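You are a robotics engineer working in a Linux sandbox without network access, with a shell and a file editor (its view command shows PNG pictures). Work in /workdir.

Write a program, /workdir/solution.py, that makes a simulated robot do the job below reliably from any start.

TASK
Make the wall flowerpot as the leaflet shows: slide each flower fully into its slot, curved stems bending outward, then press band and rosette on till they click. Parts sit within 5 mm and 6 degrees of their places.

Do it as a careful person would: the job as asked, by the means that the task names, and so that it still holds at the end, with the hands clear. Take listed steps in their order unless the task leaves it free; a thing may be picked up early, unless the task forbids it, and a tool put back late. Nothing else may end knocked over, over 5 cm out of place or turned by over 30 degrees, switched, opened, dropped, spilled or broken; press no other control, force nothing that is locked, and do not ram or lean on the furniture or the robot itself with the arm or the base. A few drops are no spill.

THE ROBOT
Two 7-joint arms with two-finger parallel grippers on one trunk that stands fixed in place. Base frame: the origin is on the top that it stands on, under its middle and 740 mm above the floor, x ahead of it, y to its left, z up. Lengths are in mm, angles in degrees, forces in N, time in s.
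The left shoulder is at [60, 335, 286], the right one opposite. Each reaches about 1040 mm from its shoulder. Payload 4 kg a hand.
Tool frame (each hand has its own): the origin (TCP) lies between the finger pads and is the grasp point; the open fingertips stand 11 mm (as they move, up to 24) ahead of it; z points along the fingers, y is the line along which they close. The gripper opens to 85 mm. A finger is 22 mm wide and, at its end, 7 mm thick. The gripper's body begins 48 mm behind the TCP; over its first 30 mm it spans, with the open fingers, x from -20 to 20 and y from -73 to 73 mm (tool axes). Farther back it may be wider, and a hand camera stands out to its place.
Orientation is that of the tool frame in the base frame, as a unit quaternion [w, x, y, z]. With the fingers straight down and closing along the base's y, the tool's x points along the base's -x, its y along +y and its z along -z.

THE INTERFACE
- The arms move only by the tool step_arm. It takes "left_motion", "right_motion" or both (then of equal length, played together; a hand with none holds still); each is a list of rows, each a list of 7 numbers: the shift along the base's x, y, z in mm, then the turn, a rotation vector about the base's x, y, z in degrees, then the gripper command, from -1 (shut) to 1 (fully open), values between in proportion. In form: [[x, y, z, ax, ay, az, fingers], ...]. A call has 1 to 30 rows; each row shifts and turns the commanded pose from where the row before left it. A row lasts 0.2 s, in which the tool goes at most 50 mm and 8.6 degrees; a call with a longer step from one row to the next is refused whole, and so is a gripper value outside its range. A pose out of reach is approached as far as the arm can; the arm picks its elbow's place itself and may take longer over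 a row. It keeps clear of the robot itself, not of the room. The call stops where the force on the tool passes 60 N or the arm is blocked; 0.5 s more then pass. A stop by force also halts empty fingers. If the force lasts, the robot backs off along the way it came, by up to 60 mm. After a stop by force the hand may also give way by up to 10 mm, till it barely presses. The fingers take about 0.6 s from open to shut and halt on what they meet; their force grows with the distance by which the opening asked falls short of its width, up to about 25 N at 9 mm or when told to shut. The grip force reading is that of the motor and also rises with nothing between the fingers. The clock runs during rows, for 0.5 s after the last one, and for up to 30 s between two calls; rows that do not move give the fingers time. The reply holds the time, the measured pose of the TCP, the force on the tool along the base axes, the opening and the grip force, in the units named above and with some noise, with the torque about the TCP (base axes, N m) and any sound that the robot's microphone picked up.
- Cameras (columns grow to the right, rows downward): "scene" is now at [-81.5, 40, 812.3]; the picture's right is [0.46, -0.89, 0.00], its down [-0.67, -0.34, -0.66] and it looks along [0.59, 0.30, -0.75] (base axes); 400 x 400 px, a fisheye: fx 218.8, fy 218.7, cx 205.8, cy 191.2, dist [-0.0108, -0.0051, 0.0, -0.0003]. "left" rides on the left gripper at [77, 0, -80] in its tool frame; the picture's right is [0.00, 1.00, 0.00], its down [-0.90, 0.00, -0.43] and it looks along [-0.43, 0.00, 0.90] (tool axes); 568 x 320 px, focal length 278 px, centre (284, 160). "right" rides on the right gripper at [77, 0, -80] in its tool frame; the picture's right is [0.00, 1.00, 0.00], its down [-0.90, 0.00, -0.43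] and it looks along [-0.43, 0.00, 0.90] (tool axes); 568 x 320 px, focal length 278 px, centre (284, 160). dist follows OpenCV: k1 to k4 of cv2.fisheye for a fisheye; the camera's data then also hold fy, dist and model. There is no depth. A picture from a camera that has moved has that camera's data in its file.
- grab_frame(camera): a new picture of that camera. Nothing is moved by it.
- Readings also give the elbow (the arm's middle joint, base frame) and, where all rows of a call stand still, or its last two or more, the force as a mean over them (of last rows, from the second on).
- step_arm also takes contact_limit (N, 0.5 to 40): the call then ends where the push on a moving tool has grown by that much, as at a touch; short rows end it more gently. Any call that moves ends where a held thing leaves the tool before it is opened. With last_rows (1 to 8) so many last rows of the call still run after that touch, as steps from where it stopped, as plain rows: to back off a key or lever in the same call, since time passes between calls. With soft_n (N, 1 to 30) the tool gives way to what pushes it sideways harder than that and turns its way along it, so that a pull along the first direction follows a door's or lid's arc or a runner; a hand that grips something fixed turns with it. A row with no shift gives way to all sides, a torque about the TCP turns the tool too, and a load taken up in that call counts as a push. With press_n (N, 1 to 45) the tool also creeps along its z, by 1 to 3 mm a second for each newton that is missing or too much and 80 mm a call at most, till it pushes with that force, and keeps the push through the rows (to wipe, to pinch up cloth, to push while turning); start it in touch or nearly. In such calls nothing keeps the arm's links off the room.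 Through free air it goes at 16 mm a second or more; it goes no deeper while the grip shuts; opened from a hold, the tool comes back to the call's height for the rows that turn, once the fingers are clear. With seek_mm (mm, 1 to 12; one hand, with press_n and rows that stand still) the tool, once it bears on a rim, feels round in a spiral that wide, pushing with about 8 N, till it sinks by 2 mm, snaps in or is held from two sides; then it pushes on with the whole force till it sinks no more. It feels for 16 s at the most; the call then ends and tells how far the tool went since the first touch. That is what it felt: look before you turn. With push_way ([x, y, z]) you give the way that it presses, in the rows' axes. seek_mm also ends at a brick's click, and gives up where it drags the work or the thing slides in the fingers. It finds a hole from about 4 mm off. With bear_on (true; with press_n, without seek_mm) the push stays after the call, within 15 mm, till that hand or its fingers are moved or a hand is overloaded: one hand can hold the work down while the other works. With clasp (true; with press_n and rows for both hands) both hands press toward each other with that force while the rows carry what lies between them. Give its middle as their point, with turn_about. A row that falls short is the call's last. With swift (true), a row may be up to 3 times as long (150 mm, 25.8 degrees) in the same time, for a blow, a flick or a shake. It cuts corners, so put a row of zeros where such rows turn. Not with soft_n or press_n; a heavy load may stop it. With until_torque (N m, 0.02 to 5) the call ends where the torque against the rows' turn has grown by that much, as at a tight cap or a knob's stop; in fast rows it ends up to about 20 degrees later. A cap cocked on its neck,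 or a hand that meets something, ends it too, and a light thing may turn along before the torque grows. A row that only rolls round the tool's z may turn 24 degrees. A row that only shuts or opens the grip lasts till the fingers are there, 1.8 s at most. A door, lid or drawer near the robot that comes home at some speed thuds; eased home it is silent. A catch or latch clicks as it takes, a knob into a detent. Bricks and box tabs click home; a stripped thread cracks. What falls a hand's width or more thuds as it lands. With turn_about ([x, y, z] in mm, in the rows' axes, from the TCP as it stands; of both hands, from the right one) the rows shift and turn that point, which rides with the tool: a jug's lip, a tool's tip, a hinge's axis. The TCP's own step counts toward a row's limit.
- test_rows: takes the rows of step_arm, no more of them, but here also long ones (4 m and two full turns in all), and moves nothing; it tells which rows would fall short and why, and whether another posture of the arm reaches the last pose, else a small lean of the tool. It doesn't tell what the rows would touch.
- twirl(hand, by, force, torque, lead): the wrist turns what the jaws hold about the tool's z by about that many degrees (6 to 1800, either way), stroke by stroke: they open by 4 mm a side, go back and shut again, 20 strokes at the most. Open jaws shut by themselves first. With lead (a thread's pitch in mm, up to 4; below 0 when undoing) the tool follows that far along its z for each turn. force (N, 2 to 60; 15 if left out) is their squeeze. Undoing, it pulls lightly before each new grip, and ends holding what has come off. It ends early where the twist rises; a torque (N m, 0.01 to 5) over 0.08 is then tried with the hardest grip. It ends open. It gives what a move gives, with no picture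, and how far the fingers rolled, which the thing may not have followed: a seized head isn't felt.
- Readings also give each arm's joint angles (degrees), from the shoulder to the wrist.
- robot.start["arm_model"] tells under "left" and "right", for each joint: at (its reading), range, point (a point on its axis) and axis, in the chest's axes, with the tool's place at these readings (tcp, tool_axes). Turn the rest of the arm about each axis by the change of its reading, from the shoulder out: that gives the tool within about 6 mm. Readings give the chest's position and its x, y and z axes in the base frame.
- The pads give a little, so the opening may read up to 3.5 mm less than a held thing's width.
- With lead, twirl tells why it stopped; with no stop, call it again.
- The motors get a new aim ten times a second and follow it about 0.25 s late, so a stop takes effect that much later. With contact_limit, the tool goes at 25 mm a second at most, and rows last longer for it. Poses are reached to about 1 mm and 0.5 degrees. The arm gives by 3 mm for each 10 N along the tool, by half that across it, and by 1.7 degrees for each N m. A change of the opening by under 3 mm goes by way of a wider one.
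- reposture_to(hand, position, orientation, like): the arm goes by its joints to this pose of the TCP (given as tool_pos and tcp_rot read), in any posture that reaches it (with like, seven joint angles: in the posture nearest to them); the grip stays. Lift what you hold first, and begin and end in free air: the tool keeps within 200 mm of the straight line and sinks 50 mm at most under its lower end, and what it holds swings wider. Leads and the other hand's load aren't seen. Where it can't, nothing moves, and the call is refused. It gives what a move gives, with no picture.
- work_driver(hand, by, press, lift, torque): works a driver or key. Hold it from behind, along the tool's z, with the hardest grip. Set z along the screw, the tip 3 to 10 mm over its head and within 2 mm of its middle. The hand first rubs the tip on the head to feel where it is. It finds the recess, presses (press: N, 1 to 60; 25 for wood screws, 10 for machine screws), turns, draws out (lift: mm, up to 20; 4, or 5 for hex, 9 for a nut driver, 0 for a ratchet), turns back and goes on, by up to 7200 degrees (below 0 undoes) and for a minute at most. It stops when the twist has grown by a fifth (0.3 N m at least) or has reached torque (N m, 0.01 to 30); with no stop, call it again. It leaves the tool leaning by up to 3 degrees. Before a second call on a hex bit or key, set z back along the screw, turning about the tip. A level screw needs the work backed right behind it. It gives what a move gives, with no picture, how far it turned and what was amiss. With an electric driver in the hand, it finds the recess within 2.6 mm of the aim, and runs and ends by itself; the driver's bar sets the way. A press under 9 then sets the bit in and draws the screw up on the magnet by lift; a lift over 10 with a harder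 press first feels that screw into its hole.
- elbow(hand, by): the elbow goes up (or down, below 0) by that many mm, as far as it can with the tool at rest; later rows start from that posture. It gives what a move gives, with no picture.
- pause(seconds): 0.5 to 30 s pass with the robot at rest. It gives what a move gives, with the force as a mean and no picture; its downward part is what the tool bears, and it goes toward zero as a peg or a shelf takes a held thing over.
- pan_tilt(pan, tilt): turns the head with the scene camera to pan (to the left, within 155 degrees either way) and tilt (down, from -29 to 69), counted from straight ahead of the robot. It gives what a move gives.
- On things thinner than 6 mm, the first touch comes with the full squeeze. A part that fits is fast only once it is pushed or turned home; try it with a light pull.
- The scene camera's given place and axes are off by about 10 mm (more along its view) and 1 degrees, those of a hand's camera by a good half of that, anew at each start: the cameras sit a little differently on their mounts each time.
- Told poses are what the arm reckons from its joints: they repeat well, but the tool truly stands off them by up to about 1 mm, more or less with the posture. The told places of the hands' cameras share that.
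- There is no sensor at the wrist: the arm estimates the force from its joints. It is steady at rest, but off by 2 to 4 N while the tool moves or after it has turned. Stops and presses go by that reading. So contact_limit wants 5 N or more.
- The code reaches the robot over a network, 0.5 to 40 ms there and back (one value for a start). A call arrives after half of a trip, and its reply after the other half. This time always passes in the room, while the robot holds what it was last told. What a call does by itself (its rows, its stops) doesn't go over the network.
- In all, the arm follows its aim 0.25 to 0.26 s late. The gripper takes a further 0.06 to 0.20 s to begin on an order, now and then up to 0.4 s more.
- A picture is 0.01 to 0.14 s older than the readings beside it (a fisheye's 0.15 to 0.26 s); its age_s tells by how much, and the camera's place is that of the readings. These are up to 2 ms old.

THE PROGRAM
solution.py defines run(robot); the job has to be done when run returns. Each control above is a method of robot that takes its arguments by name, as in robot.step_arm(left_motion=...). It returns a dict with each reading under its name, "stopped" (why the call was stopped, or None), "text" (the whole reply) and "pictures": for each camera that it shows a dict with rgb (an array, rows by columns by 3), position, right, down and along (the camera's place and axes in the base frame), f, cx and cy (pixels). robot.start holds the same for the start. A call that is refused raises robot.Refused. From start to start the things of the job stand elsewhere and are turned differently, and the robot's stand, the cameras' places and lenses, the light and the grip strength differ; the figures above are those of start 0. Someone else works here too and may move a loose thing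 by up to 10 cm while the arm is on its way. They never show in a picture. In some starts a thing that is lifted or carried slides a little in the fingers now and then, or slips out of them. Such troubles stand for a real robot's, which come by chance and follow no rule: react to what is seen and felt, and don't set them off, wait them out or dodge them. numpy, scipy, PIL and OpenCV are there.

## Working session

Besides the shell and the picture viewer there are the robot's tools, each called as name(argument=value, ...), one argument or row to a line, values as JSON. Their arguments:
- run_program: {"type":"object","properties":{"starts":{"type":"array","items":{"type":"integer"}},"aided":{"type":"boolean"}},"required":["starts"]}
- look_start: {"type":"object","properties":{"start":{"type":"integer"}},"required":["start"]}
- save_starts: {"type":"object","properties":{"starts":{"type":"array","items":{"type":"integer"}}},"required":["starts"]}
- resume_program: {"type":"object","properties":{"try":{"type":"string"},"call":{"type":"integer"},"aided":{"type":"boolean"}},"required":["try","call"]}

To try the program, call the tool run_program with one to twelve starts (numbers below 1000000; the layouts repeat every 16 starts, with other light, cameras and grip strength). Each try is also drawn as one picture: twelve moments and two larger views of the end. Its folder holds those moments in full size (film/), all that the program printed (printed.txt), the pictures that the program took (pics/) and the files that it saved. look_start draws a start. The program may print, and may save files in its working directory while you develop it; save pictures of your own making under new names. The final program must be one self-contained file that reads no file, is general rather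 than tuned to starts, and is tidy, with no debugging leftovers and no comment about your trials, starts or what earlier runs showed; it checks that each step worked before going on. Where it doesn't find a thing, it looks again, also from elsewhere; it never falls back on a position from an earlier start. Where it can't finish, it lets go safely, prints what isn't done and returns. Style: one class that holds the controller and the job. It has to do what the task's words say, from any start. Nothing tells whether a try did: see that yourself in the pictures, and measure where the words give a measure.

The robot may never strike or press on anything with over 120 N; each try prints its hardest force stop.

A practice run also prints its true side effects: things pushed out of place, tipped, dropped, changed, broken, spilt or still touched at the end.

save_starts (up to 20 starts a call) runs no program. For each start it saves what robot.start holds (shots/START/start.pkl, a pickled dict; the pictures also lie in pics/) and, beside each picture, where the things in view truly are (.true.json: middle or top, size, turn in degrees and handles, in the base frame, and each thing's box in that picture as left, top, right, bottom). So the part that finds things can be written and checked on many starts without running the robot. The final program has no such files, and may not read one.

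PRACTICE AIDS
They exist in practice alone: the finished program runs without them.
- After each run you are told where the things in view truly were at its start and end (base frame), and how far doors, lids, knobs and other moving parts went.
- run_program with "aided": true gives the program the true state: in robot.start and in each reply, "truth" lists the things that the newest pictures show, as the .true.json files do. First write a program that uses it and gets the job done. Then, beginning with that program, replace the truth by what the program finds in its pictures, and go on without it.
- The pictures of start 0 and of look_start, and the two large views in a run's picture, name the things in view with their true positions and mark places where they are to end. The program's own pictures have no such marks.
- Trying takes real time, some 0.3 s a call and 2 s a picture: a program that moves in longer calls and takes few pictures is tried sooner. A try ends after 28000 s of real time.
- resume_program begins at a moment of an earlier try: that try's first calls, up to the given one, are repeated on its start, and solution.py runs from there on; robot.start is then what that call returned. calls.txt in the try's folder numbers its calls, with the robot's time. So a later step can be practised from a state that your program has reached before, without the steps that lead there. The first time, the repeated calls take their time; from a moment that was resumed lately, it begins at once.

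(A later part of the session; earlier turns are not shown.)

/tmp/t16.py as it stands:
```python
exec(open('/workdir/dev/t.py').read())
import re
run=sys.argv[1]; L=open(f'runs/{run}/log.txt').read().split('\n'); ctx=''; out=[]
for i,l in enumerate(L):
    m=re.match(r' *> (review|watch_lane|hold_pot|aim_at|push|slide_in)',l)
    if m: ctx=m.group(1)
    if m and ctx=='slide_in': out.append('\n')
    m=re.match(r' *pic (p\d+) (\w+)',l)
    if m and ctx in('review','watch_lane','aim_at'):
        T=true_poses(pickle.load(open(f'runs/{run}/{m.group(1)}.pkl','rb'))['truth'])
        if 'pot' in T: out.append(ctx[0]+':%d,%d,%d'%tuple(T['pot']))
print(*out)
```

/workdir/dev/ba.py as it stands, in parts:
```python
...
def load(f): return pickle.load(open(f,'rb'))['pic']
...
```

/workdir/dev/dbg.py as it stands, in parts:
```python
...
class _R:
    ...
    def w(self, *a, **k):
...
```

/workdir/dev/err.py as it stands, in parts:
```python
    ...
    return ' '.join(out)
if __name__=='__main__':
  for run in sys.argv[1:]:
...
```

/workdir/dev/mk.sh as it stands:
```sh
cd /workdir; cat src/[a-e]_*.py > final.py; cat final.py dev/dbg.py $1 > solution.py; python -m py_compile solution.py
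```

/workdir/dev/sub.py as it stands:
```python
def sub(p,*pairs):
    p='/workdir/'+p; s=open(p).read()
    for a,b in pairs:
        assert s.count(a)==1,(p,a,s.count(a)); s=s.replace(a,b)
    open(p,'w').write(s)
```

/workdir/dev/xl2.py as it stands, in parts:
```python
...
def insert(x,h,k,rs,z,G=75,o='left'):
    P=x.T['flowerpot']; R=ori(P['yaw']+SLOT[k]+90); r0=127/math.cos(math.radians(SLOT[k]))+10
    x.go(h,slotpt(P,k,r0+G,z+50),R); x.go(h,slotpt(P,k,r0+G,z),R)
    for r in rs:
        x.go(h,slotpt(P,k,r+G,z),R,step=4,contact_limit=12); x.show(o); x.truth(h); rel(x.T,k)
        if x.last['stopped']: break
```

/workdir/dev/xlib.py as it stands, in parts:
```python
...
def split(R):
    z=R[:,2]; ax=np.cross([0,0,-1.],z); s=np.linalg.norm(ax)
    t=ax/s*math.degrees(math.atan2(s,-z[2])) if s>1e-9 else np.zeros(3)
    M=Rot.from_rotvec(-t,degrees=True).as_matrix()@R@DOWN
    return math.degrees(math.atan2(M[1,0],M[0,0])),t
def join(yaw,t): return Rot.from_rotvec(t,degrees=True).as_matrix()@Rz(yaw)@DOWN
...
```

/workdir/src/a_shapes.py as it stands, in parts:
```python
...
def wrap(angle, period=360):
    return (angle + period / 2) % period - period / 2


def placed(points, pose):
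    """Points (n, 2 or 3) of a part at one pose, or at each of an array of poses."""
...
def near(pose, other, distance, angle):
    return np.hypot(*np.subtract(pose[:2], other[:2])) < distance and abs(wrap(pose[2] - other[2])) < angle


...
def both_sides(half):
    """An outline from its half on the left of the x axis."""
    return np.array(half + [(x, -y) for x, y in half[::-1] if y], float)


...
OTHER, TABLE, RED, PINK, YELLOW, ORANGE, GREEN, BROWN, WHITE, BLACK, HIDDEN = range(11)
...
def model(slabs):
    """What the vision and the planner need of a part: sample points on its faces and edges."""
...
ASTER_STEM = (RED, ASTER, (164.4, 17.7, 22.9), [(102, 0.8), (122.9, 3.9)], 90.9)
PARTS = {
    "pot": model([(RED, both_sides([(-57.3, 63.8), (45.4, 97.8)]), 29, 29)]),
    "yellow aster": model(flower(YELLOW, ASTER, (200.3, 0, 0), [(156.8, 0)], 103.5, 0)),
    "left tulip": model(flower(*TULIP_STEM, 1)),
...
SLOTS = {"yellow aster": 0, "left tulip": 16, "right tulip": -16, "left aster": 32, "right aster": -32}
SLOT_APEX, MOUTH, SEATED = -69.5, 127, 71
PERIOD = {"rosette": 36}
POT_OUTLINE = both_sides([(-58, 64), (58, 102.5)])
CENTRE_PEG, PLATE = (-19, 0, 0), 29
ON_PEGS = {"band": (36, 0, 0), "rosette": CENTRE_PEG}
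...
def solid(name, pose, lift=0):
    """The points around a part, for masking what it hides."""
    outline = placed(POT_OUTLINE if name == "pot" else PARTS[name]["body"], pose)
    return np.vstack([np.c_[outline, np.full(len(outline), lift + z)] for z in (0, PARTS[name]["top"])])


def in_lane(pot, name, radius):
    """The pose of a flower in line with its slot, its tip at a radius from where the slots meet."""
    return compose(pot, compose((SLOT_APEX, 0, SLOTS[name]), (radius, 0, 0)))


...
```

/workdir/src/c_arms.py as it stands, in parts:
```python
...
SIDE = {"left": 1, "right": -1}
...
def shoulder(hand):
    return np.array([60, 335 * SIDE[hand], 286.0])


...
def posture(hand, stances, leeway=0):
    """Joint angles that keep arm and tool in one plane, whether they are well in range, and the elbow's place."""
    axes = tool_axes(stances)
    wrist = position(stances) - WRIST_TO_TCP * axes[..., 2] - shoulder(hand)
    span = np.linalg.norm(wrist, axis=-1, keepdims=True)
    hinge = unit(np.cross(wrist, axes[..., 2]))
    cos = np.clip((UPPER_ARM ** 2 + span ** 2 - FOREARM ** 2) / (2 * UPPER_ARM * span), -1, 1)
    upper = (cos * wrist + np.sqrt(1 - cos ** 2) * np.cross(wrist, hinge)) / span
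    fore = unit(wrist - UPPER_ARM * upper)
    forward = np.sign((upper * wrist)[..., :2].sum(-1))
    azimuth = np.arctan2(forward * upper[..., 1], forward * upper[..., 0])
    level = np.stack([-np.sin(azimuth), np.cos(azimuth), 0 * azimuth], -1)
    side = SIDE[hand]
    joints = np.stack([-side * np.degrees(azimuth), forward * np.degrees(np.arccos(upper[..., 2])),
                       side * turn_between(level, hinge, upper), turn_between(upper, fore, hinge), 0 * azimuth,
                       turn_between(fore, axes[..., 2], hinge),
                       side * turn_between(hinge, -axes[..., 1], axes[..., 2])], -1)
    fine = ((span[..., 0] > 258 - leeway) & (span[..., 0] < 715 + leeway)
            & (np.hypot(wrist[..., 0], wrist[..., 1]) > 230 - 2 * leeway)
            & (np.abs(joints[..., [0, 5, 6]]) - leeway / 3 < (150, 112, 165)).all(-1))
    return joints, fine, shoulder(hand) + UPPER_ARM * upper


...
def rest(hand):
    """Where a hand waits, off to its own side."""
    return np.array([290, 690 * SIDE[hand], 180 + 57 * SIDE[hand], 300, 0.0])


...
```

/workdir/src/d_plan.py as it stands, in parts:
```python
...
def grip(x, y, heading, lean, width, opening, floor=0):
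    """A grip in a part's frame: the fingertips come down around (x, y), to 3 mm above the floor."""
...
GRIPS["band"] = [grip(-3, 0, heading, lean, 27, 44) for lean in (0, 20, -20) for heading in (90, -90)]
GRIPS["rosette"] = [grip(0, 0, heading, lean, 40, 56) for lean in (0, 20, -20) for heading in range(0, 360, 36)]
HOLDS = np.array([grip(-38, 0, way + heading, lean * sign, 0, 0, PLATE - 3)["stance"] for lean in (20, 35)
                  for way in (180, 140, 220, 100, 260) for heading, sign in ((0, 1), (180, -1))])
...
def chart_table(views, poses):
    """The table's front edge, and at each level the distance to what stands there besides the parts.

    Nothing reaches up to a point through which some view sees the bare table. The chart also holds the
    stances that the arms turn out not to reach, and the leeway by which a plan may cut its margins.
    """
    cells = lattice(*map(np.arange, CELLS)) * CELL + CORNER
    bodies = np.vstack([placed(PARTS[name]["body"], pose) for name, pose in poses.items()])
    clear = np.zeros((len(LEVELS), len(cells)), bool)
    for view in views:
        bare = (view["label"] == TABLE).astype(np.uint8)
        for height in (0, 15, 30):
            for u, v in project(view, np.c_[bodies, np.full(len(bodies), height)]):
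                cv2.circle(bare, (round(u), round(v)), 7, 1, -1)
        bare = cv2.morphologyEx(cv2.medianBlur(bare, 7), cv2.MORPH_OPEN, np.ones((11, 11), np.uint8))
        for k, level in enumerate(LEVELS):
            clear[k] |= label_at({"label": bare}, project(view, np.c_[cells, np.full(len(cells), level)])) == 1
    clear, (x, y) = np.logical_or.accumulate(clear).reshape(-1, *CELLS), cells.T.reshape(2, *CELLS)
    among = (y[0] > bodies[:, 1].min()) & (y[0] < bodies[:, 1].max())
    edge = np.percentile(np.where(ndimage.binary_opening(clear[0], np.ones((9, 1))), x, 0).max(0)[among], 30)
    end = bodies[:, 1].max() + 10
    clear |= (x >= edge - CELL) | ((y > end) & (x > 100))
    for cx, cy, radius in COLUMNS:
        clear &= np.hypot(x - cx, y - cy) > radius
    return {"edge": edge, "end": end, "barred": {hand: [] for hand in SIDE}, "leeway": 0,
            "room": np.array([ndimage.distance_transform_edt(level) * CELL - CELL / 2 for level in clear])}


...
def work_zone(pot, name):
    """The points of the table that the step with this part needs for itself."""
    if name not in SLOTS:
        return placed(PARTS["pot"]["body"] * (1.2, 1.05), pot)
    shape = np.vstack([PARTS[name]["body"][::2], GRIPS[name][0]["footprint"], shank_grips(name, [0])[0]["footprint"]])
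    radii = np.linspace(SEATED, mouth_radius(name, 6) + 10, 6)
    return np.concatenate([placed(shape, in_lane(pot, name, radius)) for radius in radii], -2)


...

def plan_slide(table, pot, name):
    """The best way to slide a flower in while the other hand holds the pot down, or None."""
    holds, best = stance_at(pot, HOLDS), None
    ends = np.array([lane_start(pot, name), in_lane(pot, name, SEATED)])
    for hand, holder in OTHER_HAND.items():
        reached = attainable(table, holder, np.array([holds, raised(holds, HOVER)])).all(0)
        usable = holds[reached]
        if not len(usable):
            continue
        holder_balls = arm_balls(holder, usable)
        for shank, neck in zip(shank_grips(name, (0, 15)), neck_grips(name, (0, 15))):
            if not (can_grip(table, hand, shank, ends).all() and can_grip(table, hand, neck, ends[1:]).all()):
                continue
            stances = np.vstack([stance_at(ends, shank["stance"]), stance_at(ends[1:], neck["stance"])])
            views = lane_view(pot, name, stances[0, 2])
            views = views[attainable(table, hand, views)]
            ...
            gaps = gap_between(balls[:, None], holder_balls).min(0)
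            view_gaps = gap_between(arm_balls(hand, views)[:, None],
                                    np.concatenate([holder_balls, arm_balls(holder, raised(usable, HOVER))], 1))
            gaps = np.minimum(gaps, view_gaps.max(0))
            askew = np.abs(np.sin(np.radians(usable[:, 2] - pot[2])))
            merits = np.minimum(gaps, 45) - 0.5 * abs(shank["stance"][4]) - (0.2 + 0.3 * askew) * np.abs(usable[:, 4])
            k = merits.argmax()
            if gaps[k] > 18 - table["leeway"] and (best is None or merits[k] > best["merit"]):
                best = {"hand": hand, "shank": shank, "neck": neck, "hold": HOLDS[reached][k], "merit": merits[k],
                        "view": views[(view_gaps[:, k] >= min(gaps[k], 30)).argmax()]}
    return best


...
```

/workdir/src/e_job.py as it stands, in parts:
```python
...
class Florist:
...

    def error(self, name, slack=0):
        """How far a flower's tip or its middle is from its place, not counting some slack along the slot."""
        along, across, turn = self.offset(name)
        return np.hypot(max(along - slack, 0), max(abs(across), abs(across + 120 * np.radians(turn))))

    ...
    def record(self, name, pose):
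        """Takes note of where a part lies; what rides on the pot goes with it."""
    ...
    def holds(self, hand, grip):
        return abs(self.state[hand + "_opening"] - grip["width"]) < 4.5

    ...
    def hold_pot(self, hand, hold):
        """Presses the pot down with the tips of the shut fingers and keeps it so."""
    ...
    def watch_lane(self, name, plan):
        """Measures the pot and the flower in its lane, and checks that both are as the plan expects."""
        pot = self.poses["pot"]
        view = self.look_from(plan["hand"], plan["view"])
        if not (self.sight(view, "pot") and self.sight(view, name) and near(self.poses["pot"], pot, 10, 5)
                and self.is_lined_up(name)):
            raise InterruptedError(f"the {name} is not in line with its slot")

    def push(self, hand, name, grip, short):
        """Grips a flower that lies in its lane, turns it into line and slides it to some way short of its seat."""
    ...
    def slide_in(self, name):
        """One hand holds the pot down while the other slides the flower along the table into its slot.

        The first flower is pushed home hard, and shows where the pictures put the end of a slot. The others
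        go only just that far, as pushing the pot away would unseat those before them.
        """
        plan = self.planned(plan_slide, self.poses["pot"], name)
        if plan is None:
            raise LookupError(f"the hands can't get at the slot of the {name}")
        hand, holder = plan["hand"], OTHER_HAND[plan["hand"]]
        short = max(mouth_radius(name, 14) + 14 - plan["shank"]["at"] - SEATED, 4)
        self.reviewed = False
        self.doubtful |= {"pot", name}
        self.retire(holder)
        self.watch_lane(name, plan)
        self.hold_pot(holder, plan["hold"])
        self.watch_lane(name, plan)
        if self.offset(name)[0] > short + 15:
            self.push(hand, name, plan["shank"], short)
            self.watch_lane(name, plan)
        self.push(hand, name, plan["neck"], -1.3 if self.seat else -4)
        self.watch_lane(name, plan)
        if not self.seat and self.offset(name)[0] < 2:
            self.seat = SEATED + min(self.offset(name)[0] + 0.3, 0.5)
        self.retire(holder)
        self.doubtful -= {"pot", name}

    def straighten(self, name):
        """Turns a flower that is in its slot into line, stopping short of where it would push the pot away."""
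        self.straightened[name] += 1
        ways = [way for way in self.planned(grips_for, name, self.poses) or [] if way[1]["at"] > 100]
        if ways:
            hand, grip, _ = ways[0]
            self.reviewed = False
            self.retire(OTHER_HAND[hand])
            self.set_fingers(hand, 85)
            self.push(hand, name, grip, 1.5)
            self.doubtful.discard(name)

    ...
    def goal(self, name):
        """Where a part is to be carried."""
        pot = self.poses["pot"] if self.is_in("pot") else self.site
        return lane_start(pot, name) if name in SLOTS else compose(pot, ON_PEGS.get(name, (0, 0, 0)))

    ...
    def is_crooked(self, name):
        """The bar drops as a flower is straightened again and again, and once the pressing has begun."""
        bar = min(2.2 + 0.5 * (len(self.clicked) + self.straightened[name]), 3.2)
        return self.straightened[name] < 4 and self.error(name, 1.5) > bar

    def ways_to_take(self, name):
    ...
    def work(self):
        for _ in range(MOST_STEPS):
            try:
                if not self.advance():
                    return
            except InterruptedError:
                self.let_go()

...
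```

```bash
cd /workdir && python /tmp/t16.py 026_start10; python /tmp/t15.py 026_start10 026_start9; cat /tmp/t7.py
```

```text
 w:160,219,-15 w:160,220,-15 w:157,223,-16 w:157,223,-15 w:158,219,-16 w:158,219,-16 w:158,219,-16 
 w:158,219,-16 w:159,220,-16 w:159,220,-15 w:158,221,-15 w:158,221,-15 w:158,221,-15 w:158,221,-15 
 w:158,221,-15 w:158,221,-15 w:158,221,-15 w:158,222,-15 w:157,221,-15 w:157,221,-15 w:157,221,-15 w:157,221,-15 w:157,221,-15 w:157,221,-15 
 w:157,221,-15 w:157,221,-15 w:157,222,-15 w:157,222,-15 w:157,222,-15 w:157,222,-15 w:157,222,-15 
 w:157,222,-15 w:157,222,-15 w:157,222,-15 w:157,223,-15 r:157,223,-15 r:157,223,-15 r:157,224,-15 r:157,224,-15 r:157,224,-15 r:157,224,-15 r:157,224,-15 r:157,224,-15 a:157,224,-15 r:158,225,-15 r:158,225,-15 r:158,225,-15 r:158,225,-15 a:158,225,-15 r:157,225,-15 r:157,225,-15
026_start10 ('left', 0, False) 2 p [-1.5  0.3  0.5] ya [-2.5 -0.8  0. ] lt [-2.2  0.1  0.2] rt [-2.3  0.3  0. ] la [-1.9  0.3  0.1] ra [-3.   0.2 -0.4]
026_start10 ('left', -180, False) 2 p [-0.6  0.2  0.1] ya [-1.8 -0.7 -0.2] lt [-1.5  0.4 -0.2] rt [-1.4 -0.4  0.4] la [-1.3  1.  -0.8] ra [-2.4 -0.5  0.3]
026_start10 ('right', 0, False) 1 p [-1.5 -0.4  0.2] ya [-1.8 -1.7  0.3] lt [-2.1 -1.3  0.3] rt [-1.9 -0.3  0. ] la [-2.8 -1.   0.3] ra [-2.4  0.3  0. ]
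026_start10 ('right', -180, False) 1 p [-1.5 -0.2  0.4] ya [-2.3 -1.4  0.2] lt [-1.8 -0.5 -0.2] rt [-2.  -0.   0.1] la [-2.2 -0.1 -0.1] ra [-2.8 -0.2 -0.2]
026_start10 ('right', 0, True) 2 p [-1.3 -0.3  0.2] ya [-1.8 -0.9 -0.3] lt [-2.  -0.4  0.7] rt [-1.7  0.2 -0.6] la [-1.9 -0.3 -0.3] ra [-1.8  0.5  0.5] b [-0.3 -0.1  0.3]
026_start10 ('right', -180, True) 2 p [-1.4 -0.2  0.4] ya [-2.1 -0.6 -0.3] lt [-1.9 -0.2  0.5] rt [-1.6  0.4 -0.5] la [-1.4  0.5 -0.3] ra [-2.  -0.   0.4] b [-1.2  0.1  0.2]
026_start9 ('left', 20, False) 2 p [ 0.7  0.5 -0.3] ya [-0.5 -0.6 -0.1] lt [-0.4  0.1  0.1] rt [-1.   0.2 -0.6] la [-1.1 -0.8  0.1] ra [-1.4  1.1 -0.1]
026_start9 ('left', 180, False) 2 p [ 1.3  0.9 -0.4] ya [-0.5 -0.3 -0.1] lt [0.1 0.5 0. ] rt [-0.8 -0.  -0.3] la [-0.7 -0.1 -0.4] ra [-1.2  0.7  0.1]
026_start9 ('left', 20, True) 2 p [0.7 0.4 0. ] ya [-0.2 -1.   0.1] lt [ 0.4 -0.4 -0.1] rt [ 0.3  0.6 -0.7] la [ 0.1 -0.3  0.4] ra [-0.6  1.6 -0.3] b [ 0.4  0.5 -0.3]
026_start9 ('left', 180, True) 2 p [ 1.2  0.5 -0.1] ya [-0.9 -1.   0.1] lt [-0.1 -0.2 -0.2] rt [-0.2  0.2 -0.6] la [-0.2  0.   0. ] ra [-0.9  0.6  0.1] b [-0.2  0.5 -0.3]
exec(open('/workdir/dev/t.py').read())
TB=pickle.load(open('dev/tables.pkl','rb')); ims=[]
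try: SS=pickle.load(open('/tmp/sites.pkl','rb'))
except: SS={n:choose_site(tb,T) for n,(tb,T) in TB.items()}; pickle.dump(SS,open('/tmp/sites.pkl','wb'))
order=list(PARTS)
for n,(tb,T) in TB.items():
    site=SS[n]; T=dict(T); t=time.time(); log=[]
    goal=lambda k: site if k=='pot' else lane_start(site,k) if k in SLOTS else compose(site,ON_PEGS[k])
    i=0
    while i<8 and len(log)<30:
        k=order[i]; loose={o:T[o] for o in order[i+1:]}
        b=in_the_way(work_zone(site,k),loose,10); plan=None
        if not b:
            ways=grips_for(tb,k,T); plan=plan_carry(tb,k,T,[goal(k)],ways)
        if plan: T[k]=in_lane(site,k,SEATED) if k in SLOTS else goal(k); i+=1; m=k
        else:
            m=b[0] if b else k
            plan=plan_parking(tb,m,T,[work_zone(site,o) for o in order[:order.index(m)]],goal(m),grips_for(tb,m,T))
            if not plan: log.append('FAIL '+m); break
            T[m]=plan['goal']
        log.append(('' if m==k and i>order.index(k) else 'P:' if b else 'R:')+''.join(w[0] for w in m.split())+'/'+plan['hand'][0]+(str(int(plan['grip']['stance'][4])) if plan['grip']['stance'][4] else '')+('!' if plan['crowding'] else '')+('S' if m in SLOTS and plan['grip']['at']<100 else ''))
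    print(n,round(time.time()-t,1),len(log),' '.join(log),flush=True)
```

```bash
cd /workdir && python - <<'E'
import sys; sys.path.insert(0,'dev')
from sub import sub
sub('src/a_shapes.py',
('''POT_OUTLINE = both_sides([(-58, 64), (58, 102.5)])
''',''),
('''PARTS = {
    "pot": model([(RED, both_sides([(-57.3, 63.8), (45.4, 97.8)]), 29, 29)]),
''','''POT_FACE, POT_OUTLINE = both_sides([(-57.3, 63.8), (45.4, 97.8)]), both_sides([(-58, 64), (58, 102.5)])
PARTS = {
    "pot": dict(model([(RED, POT_FACE, 29, 29)]), body=model([(RED, POT_OUTLINE, 0, 29)])["body"]),
'''),
('''placed(POT_OUTLINE if name == "pot" else PARTS[name]["body"], pose)''','''placed(PARTS[name]["body"], pose)'''))
sub('src/c_arms.py',
('''    fine = ((span[..., 0] > 258 - leeway) & (span[..., 0] < 715 + leeway)
''','''    across = -side * wrist[..., 1] / abs(shoulder(hand)[1])
    before_mast = shoulder(hand)[0] + wrist[..., 0] / np.maximum(across, 1)
    fine = ((span[..., 0] > 258 - leeway) & (span[..., 0] < 715 + leeway)
            & ((across < 1) | (before_mast > 62 - 7 * leeway))
'''))
sub('src/d_plan.py',
('''placed(PARTS["pot"]["body"] * (1.2, 1.05), pot)''','''placed(1.03 * PARTS["pot"]["body"], pot)'''),
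("grip(0, 0, heading, lean, 40, 56) for lean in (0, 20, -20) for heading in range(0, 360, 36)","grip(0, 0, heading, lean, 39, 56) for lean in (0, 20, -20) for heading in range(18, 360, 36)"),
('''def plan_slide(table, pot, name):
    """The best way to slide a flower in while the other hand holds the pot down, or None."""
''','''def plan_slide(table, pot, name, held=True):
    """The best way to slide a flower in while the other hand holds the pot down (or else rests), or None."""
'''),
('''        usable = holds[reached]
''','''        usable = holds[reached] if held else rest(holder)[None]
'''),
('''                best = {"hand": hand, "shank": shank, "neck": neck, "hold": HOLDS[reached][k], "merit": merits[k],
''','''                best = {"hand": hand, "shank": shank, "neck": neck, "merit": merits[k],
                        "hold": HOLDS[reached][k] if held else None,
'''))
sub('src/e_job.py',
('''        plan = self.planned(plan_slide, self.poses["pot"], name)
''','''        pot = self.poses["pot"]
        plan = self.planned(plan_slide, pot, name) or self.planned(plan_slide, pot, name, False)
'''),
('''        self.hold_pot(holder, plan["hold"])
        self.watch_lane(name, plan)
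''','''        if plan["hold"] is not None:
            self.hold_pot(holder, plan["hold"])
            self.watch_lane(name, plan)
'''),
('''    def error(self, name, slack=0):
        """How far a flower's tip or its middle is from its place, not counting some slack along the slot."""
''','''    def error(self, name):
        """How far a flower's tip or its middle is from its place."""
'''),
("max(along - slack, 0)","max(along, 0)"),
('''        """The bar drops as a flower is straightened again and again, and once the pressing has begun."""
        bar = min(2.2 + 0.5 * (len(self.clicked) + self.straightened[name]), 3.2)
        return self.straightened[name] < 4 and self.error(name, 1.5) > bar
''','''        return self.straightened[name] < 5 and self.error(name) > 2.6 + 0.2 * self.straightened[name]
'''),
("self.push(hand, name, grip, 1.5)","self.push(hand, name, grip, 0.8)"))
E
sh dev/mk.sh; cat > dev/mock.py <<'E'
# planning-only run of the job on the charted layouts
exec(open('/workdir/dev/t.py').read()); exec(open('/workdir/src/e_job.py').read())
TB=pickle.load(open('/workdir/dev/tables.pkl','rb'))
ab=lambda m:''.join(w[0] for w in m.split())
class M(Florist):
    def __init__(s,tb,T):
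        s.table=dict(tb,barred={h:[] for h in SIDE},leeway=0); s.poses=dict(T); s.load=None; s.clicked={}; s.entered=set(); s.doubtful=set(); s.misses=dict.fromkeys(PARTS,0); s.straightened=dict.fromkeys(SLOTS,0); s.seat=None; s.reviewed=False; s.log=[]
    def planned(s,planner,*a):
        for leeway in (0,5,10):
            plan=planner(dict(s.table,leeway=leeway),*a)
            if plan is not None:
                if leeway: s.log.append(f'[{planner.__name__[-5:]}{leeway}]')
                return plan
    def carry(s,name,plan):
        g=plan['grip']; s.log.append(('' if near(plan['goal'],s.goal(name),1,1) else 'P:')+ab(name)+'/'+plan['hand'][0]+(str(int(g['stance'][4])) if g['stance'][4] else '')+('S' if name in SLOTS and g['at']<100 else '')); return True
    def put_down(s,name,plan): s.record(name,plan['goal'])
    def press_on(s,name,plan): s.poses[name]=plan['goal']; s.clicked[name]=True
    def review(s): s.reviewed=True
    def slide_in(s,name):
        p=s.planned(plan_slide,s.poses['pot'],name); h=p['hold']; s.log.append('(%s%d,%d)'%(p['hand'][0],wrap(h[2]+(180 if h[4]<0 else 0)-180),abs(h[4]))); s.entered.add(name); s.poses[name]=in_lane(s.poses['pot'],name,SEATED)
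if __name__=='__main__':
  for n in (map(int,sys.argv[1:]) if sys.argv[1:] else TB):
    m=M(*TB[n]); t=time.time(); m.site=m.planned(choose_site,m.poses); t1=time.time()-t
    try: m.work()
    except Exception as e: m.log.append('FAIL '+repr(e))
    print(n,'%.0f+%.0fs'%(t1,time.time()-t-t1),m.site,*m.log,flush=True)
E
export OMP_NUM_THREADS=1 OPENBLAS_NUM_THREADS=1; (python dev/mock.py 0 1 2 3 4 5 6 7 > /tmp/a.txt 2>&1 &  python dev/mock.py 8 9 10 11 12 13 14 15 > /tmp/b.txt 2>&1; wait); cat /tmp/a.txt /tmp/b.txt
```

```text
0 8+2s [355. 520. 120.] p/l P:rt/l ya/l (l-40,35) lt/l (l-40,35) rt/l (l-40,35) la/l20S (l-40,35) ra/l-20 (l-40,35) b/l r/l
1 4+1s [295. 500. 105.] p/l12 P:la/l ya/l20 (l0,35) lt/l-20 (l0,35) rt/l (l0,35) la/l (l0,35) ra/l-20S (l0,35) b/l-20 r/l
2 5+2s [160. 200. -15.] P:r/l-20 p/r ya/lS (l80,20) lt/l (l80,20) rt/l20 (l80,20) la/lS (l80,20) ra/r (l80,20) b/l20 r/l-20
3 6+2s [ 310.  260. -120.] P:lt/l-20 P:ra/r-20 p/l P:b/l ya/l (r0,35) lt/l-20 (r0,35) [carry10] rt/l20S (r0,20) la/l (r0,20) ra/r-20 (r0,35) b/l r/l
4 6+2s [310.   20.  112.5] p/l ya/l-20 (l0,20) lt/r (r80,35) rt/l-20S (l0,20) la/l-20 (l0,20) P:r/l ra/lS (l0,20) b/l r/l
5 3+2s [205. 560. 105.] P:la/lS p/l P:rt/l ya/l (l0,35) lt/l-20 (l0,35) rt/l (l0,35) la/lS (l0,35) ra/l-20S (l0,35) [carry5] b/l r/l20
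6 5+2s [ 310.  260. -120.] P:lt/r P:ra/r-20 p/l P:b/l ya/l (r0,35) lt/r (r0,35) [carry10] rt/l20S (r0,20) la/l (r0,20) ra/r-20 (r0,35) b/l r/l-20
7 10+2s [190.  520.   67.5] p/l12 P:la/l P:r/l ya/l (l40,35) lt/l-20 (l40,35) rt/l (l40,35) la/l (l40,35) ra/l-20 (l40,35) b/l r/l20
8 8+3s [ 340.  260. -120.] P:lt/r p/l P:b/l ya/l (r0,35) lt/r (r0,20) [carry5] rt/l20S (r0,20) la/l (r0,20) P:ra/l ra/r-20S (r0,35) b/r r/r20
9 9+2s [190.  500.   67.5] P:r/l p/l12 P:la/l ya/l (l40,35) lt/l-20 (l40,35) rt/l (l40,35) la/l (l40,35) ra/l20 (l40,35) P:b/r b/l20 r/l20
10 10+1s [190. 220.   0.] P:r/r20 p/r ya/l (l40,20) lt/l (l40,20) rt/l20 (l40,20) [carry5] la/l-20 (l40,20) ra/r (l40,20) b/r-20 r/r20
11 3+2s [205.  540.   97.5] P:rt/l-20 P:la/l [carry5] p/l12 ya/l (l0,35) lt/l-20S (l0,35) rt/l-20 (l0,35) la/l (l0,35) ra/l-20 (l0,35) b/l r/l20
12 8+2s [ 310.  240. -120.] p/r P:lt/l P:ra/r ya/l (r0,35) lt/l (r0,35) rt/l-20S (r0,20) la/l-20 (r0,20) ra/r (r0,20) b/l r/r-20
13 3+1s [190. 540.  75.] p/l12 P:la/l ya/l-20 (l40,35) lt/l-20 (l40,35) rt/l (l40,35) la/l (l40,35) ra/l-20 (l40,35) b/l r/l20
14 4+2s [190.  500.   67.5] p/l-12 P:rt/l ya/lS (l40,35) lt/l-20 (l40,35) P:la/l rt/l (l40,35) la/l (l40,35) ra/l-20 (l40,35) b/l20 r/l20
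15 8+2s [355.  60. 120.] P:b/l p/l P:lt/l-20 P:ra/l-20 ya/l-20 (l0,35) lt/l-20 (r80,35) rt/l (l0,35) la/l-20 (l0,35) ra/l (l0,35) b/l r/l
```

```bash
cd /workdir && sh dev/mk.sh && wc -l final.py solution.py && ls runs | tail -20
```

```text
  1424 final.py
  1479 solution.py
  2903 total
016_start2
017_start0
018_start10
019_start0
020_start0
021_start0
022_start0
023_start0
024_start0
024_start1
024_start2
025_start3
025_start4
025_start5
025_start6
026_start10
026_start11
026_start7
026_start8
026_start9
```

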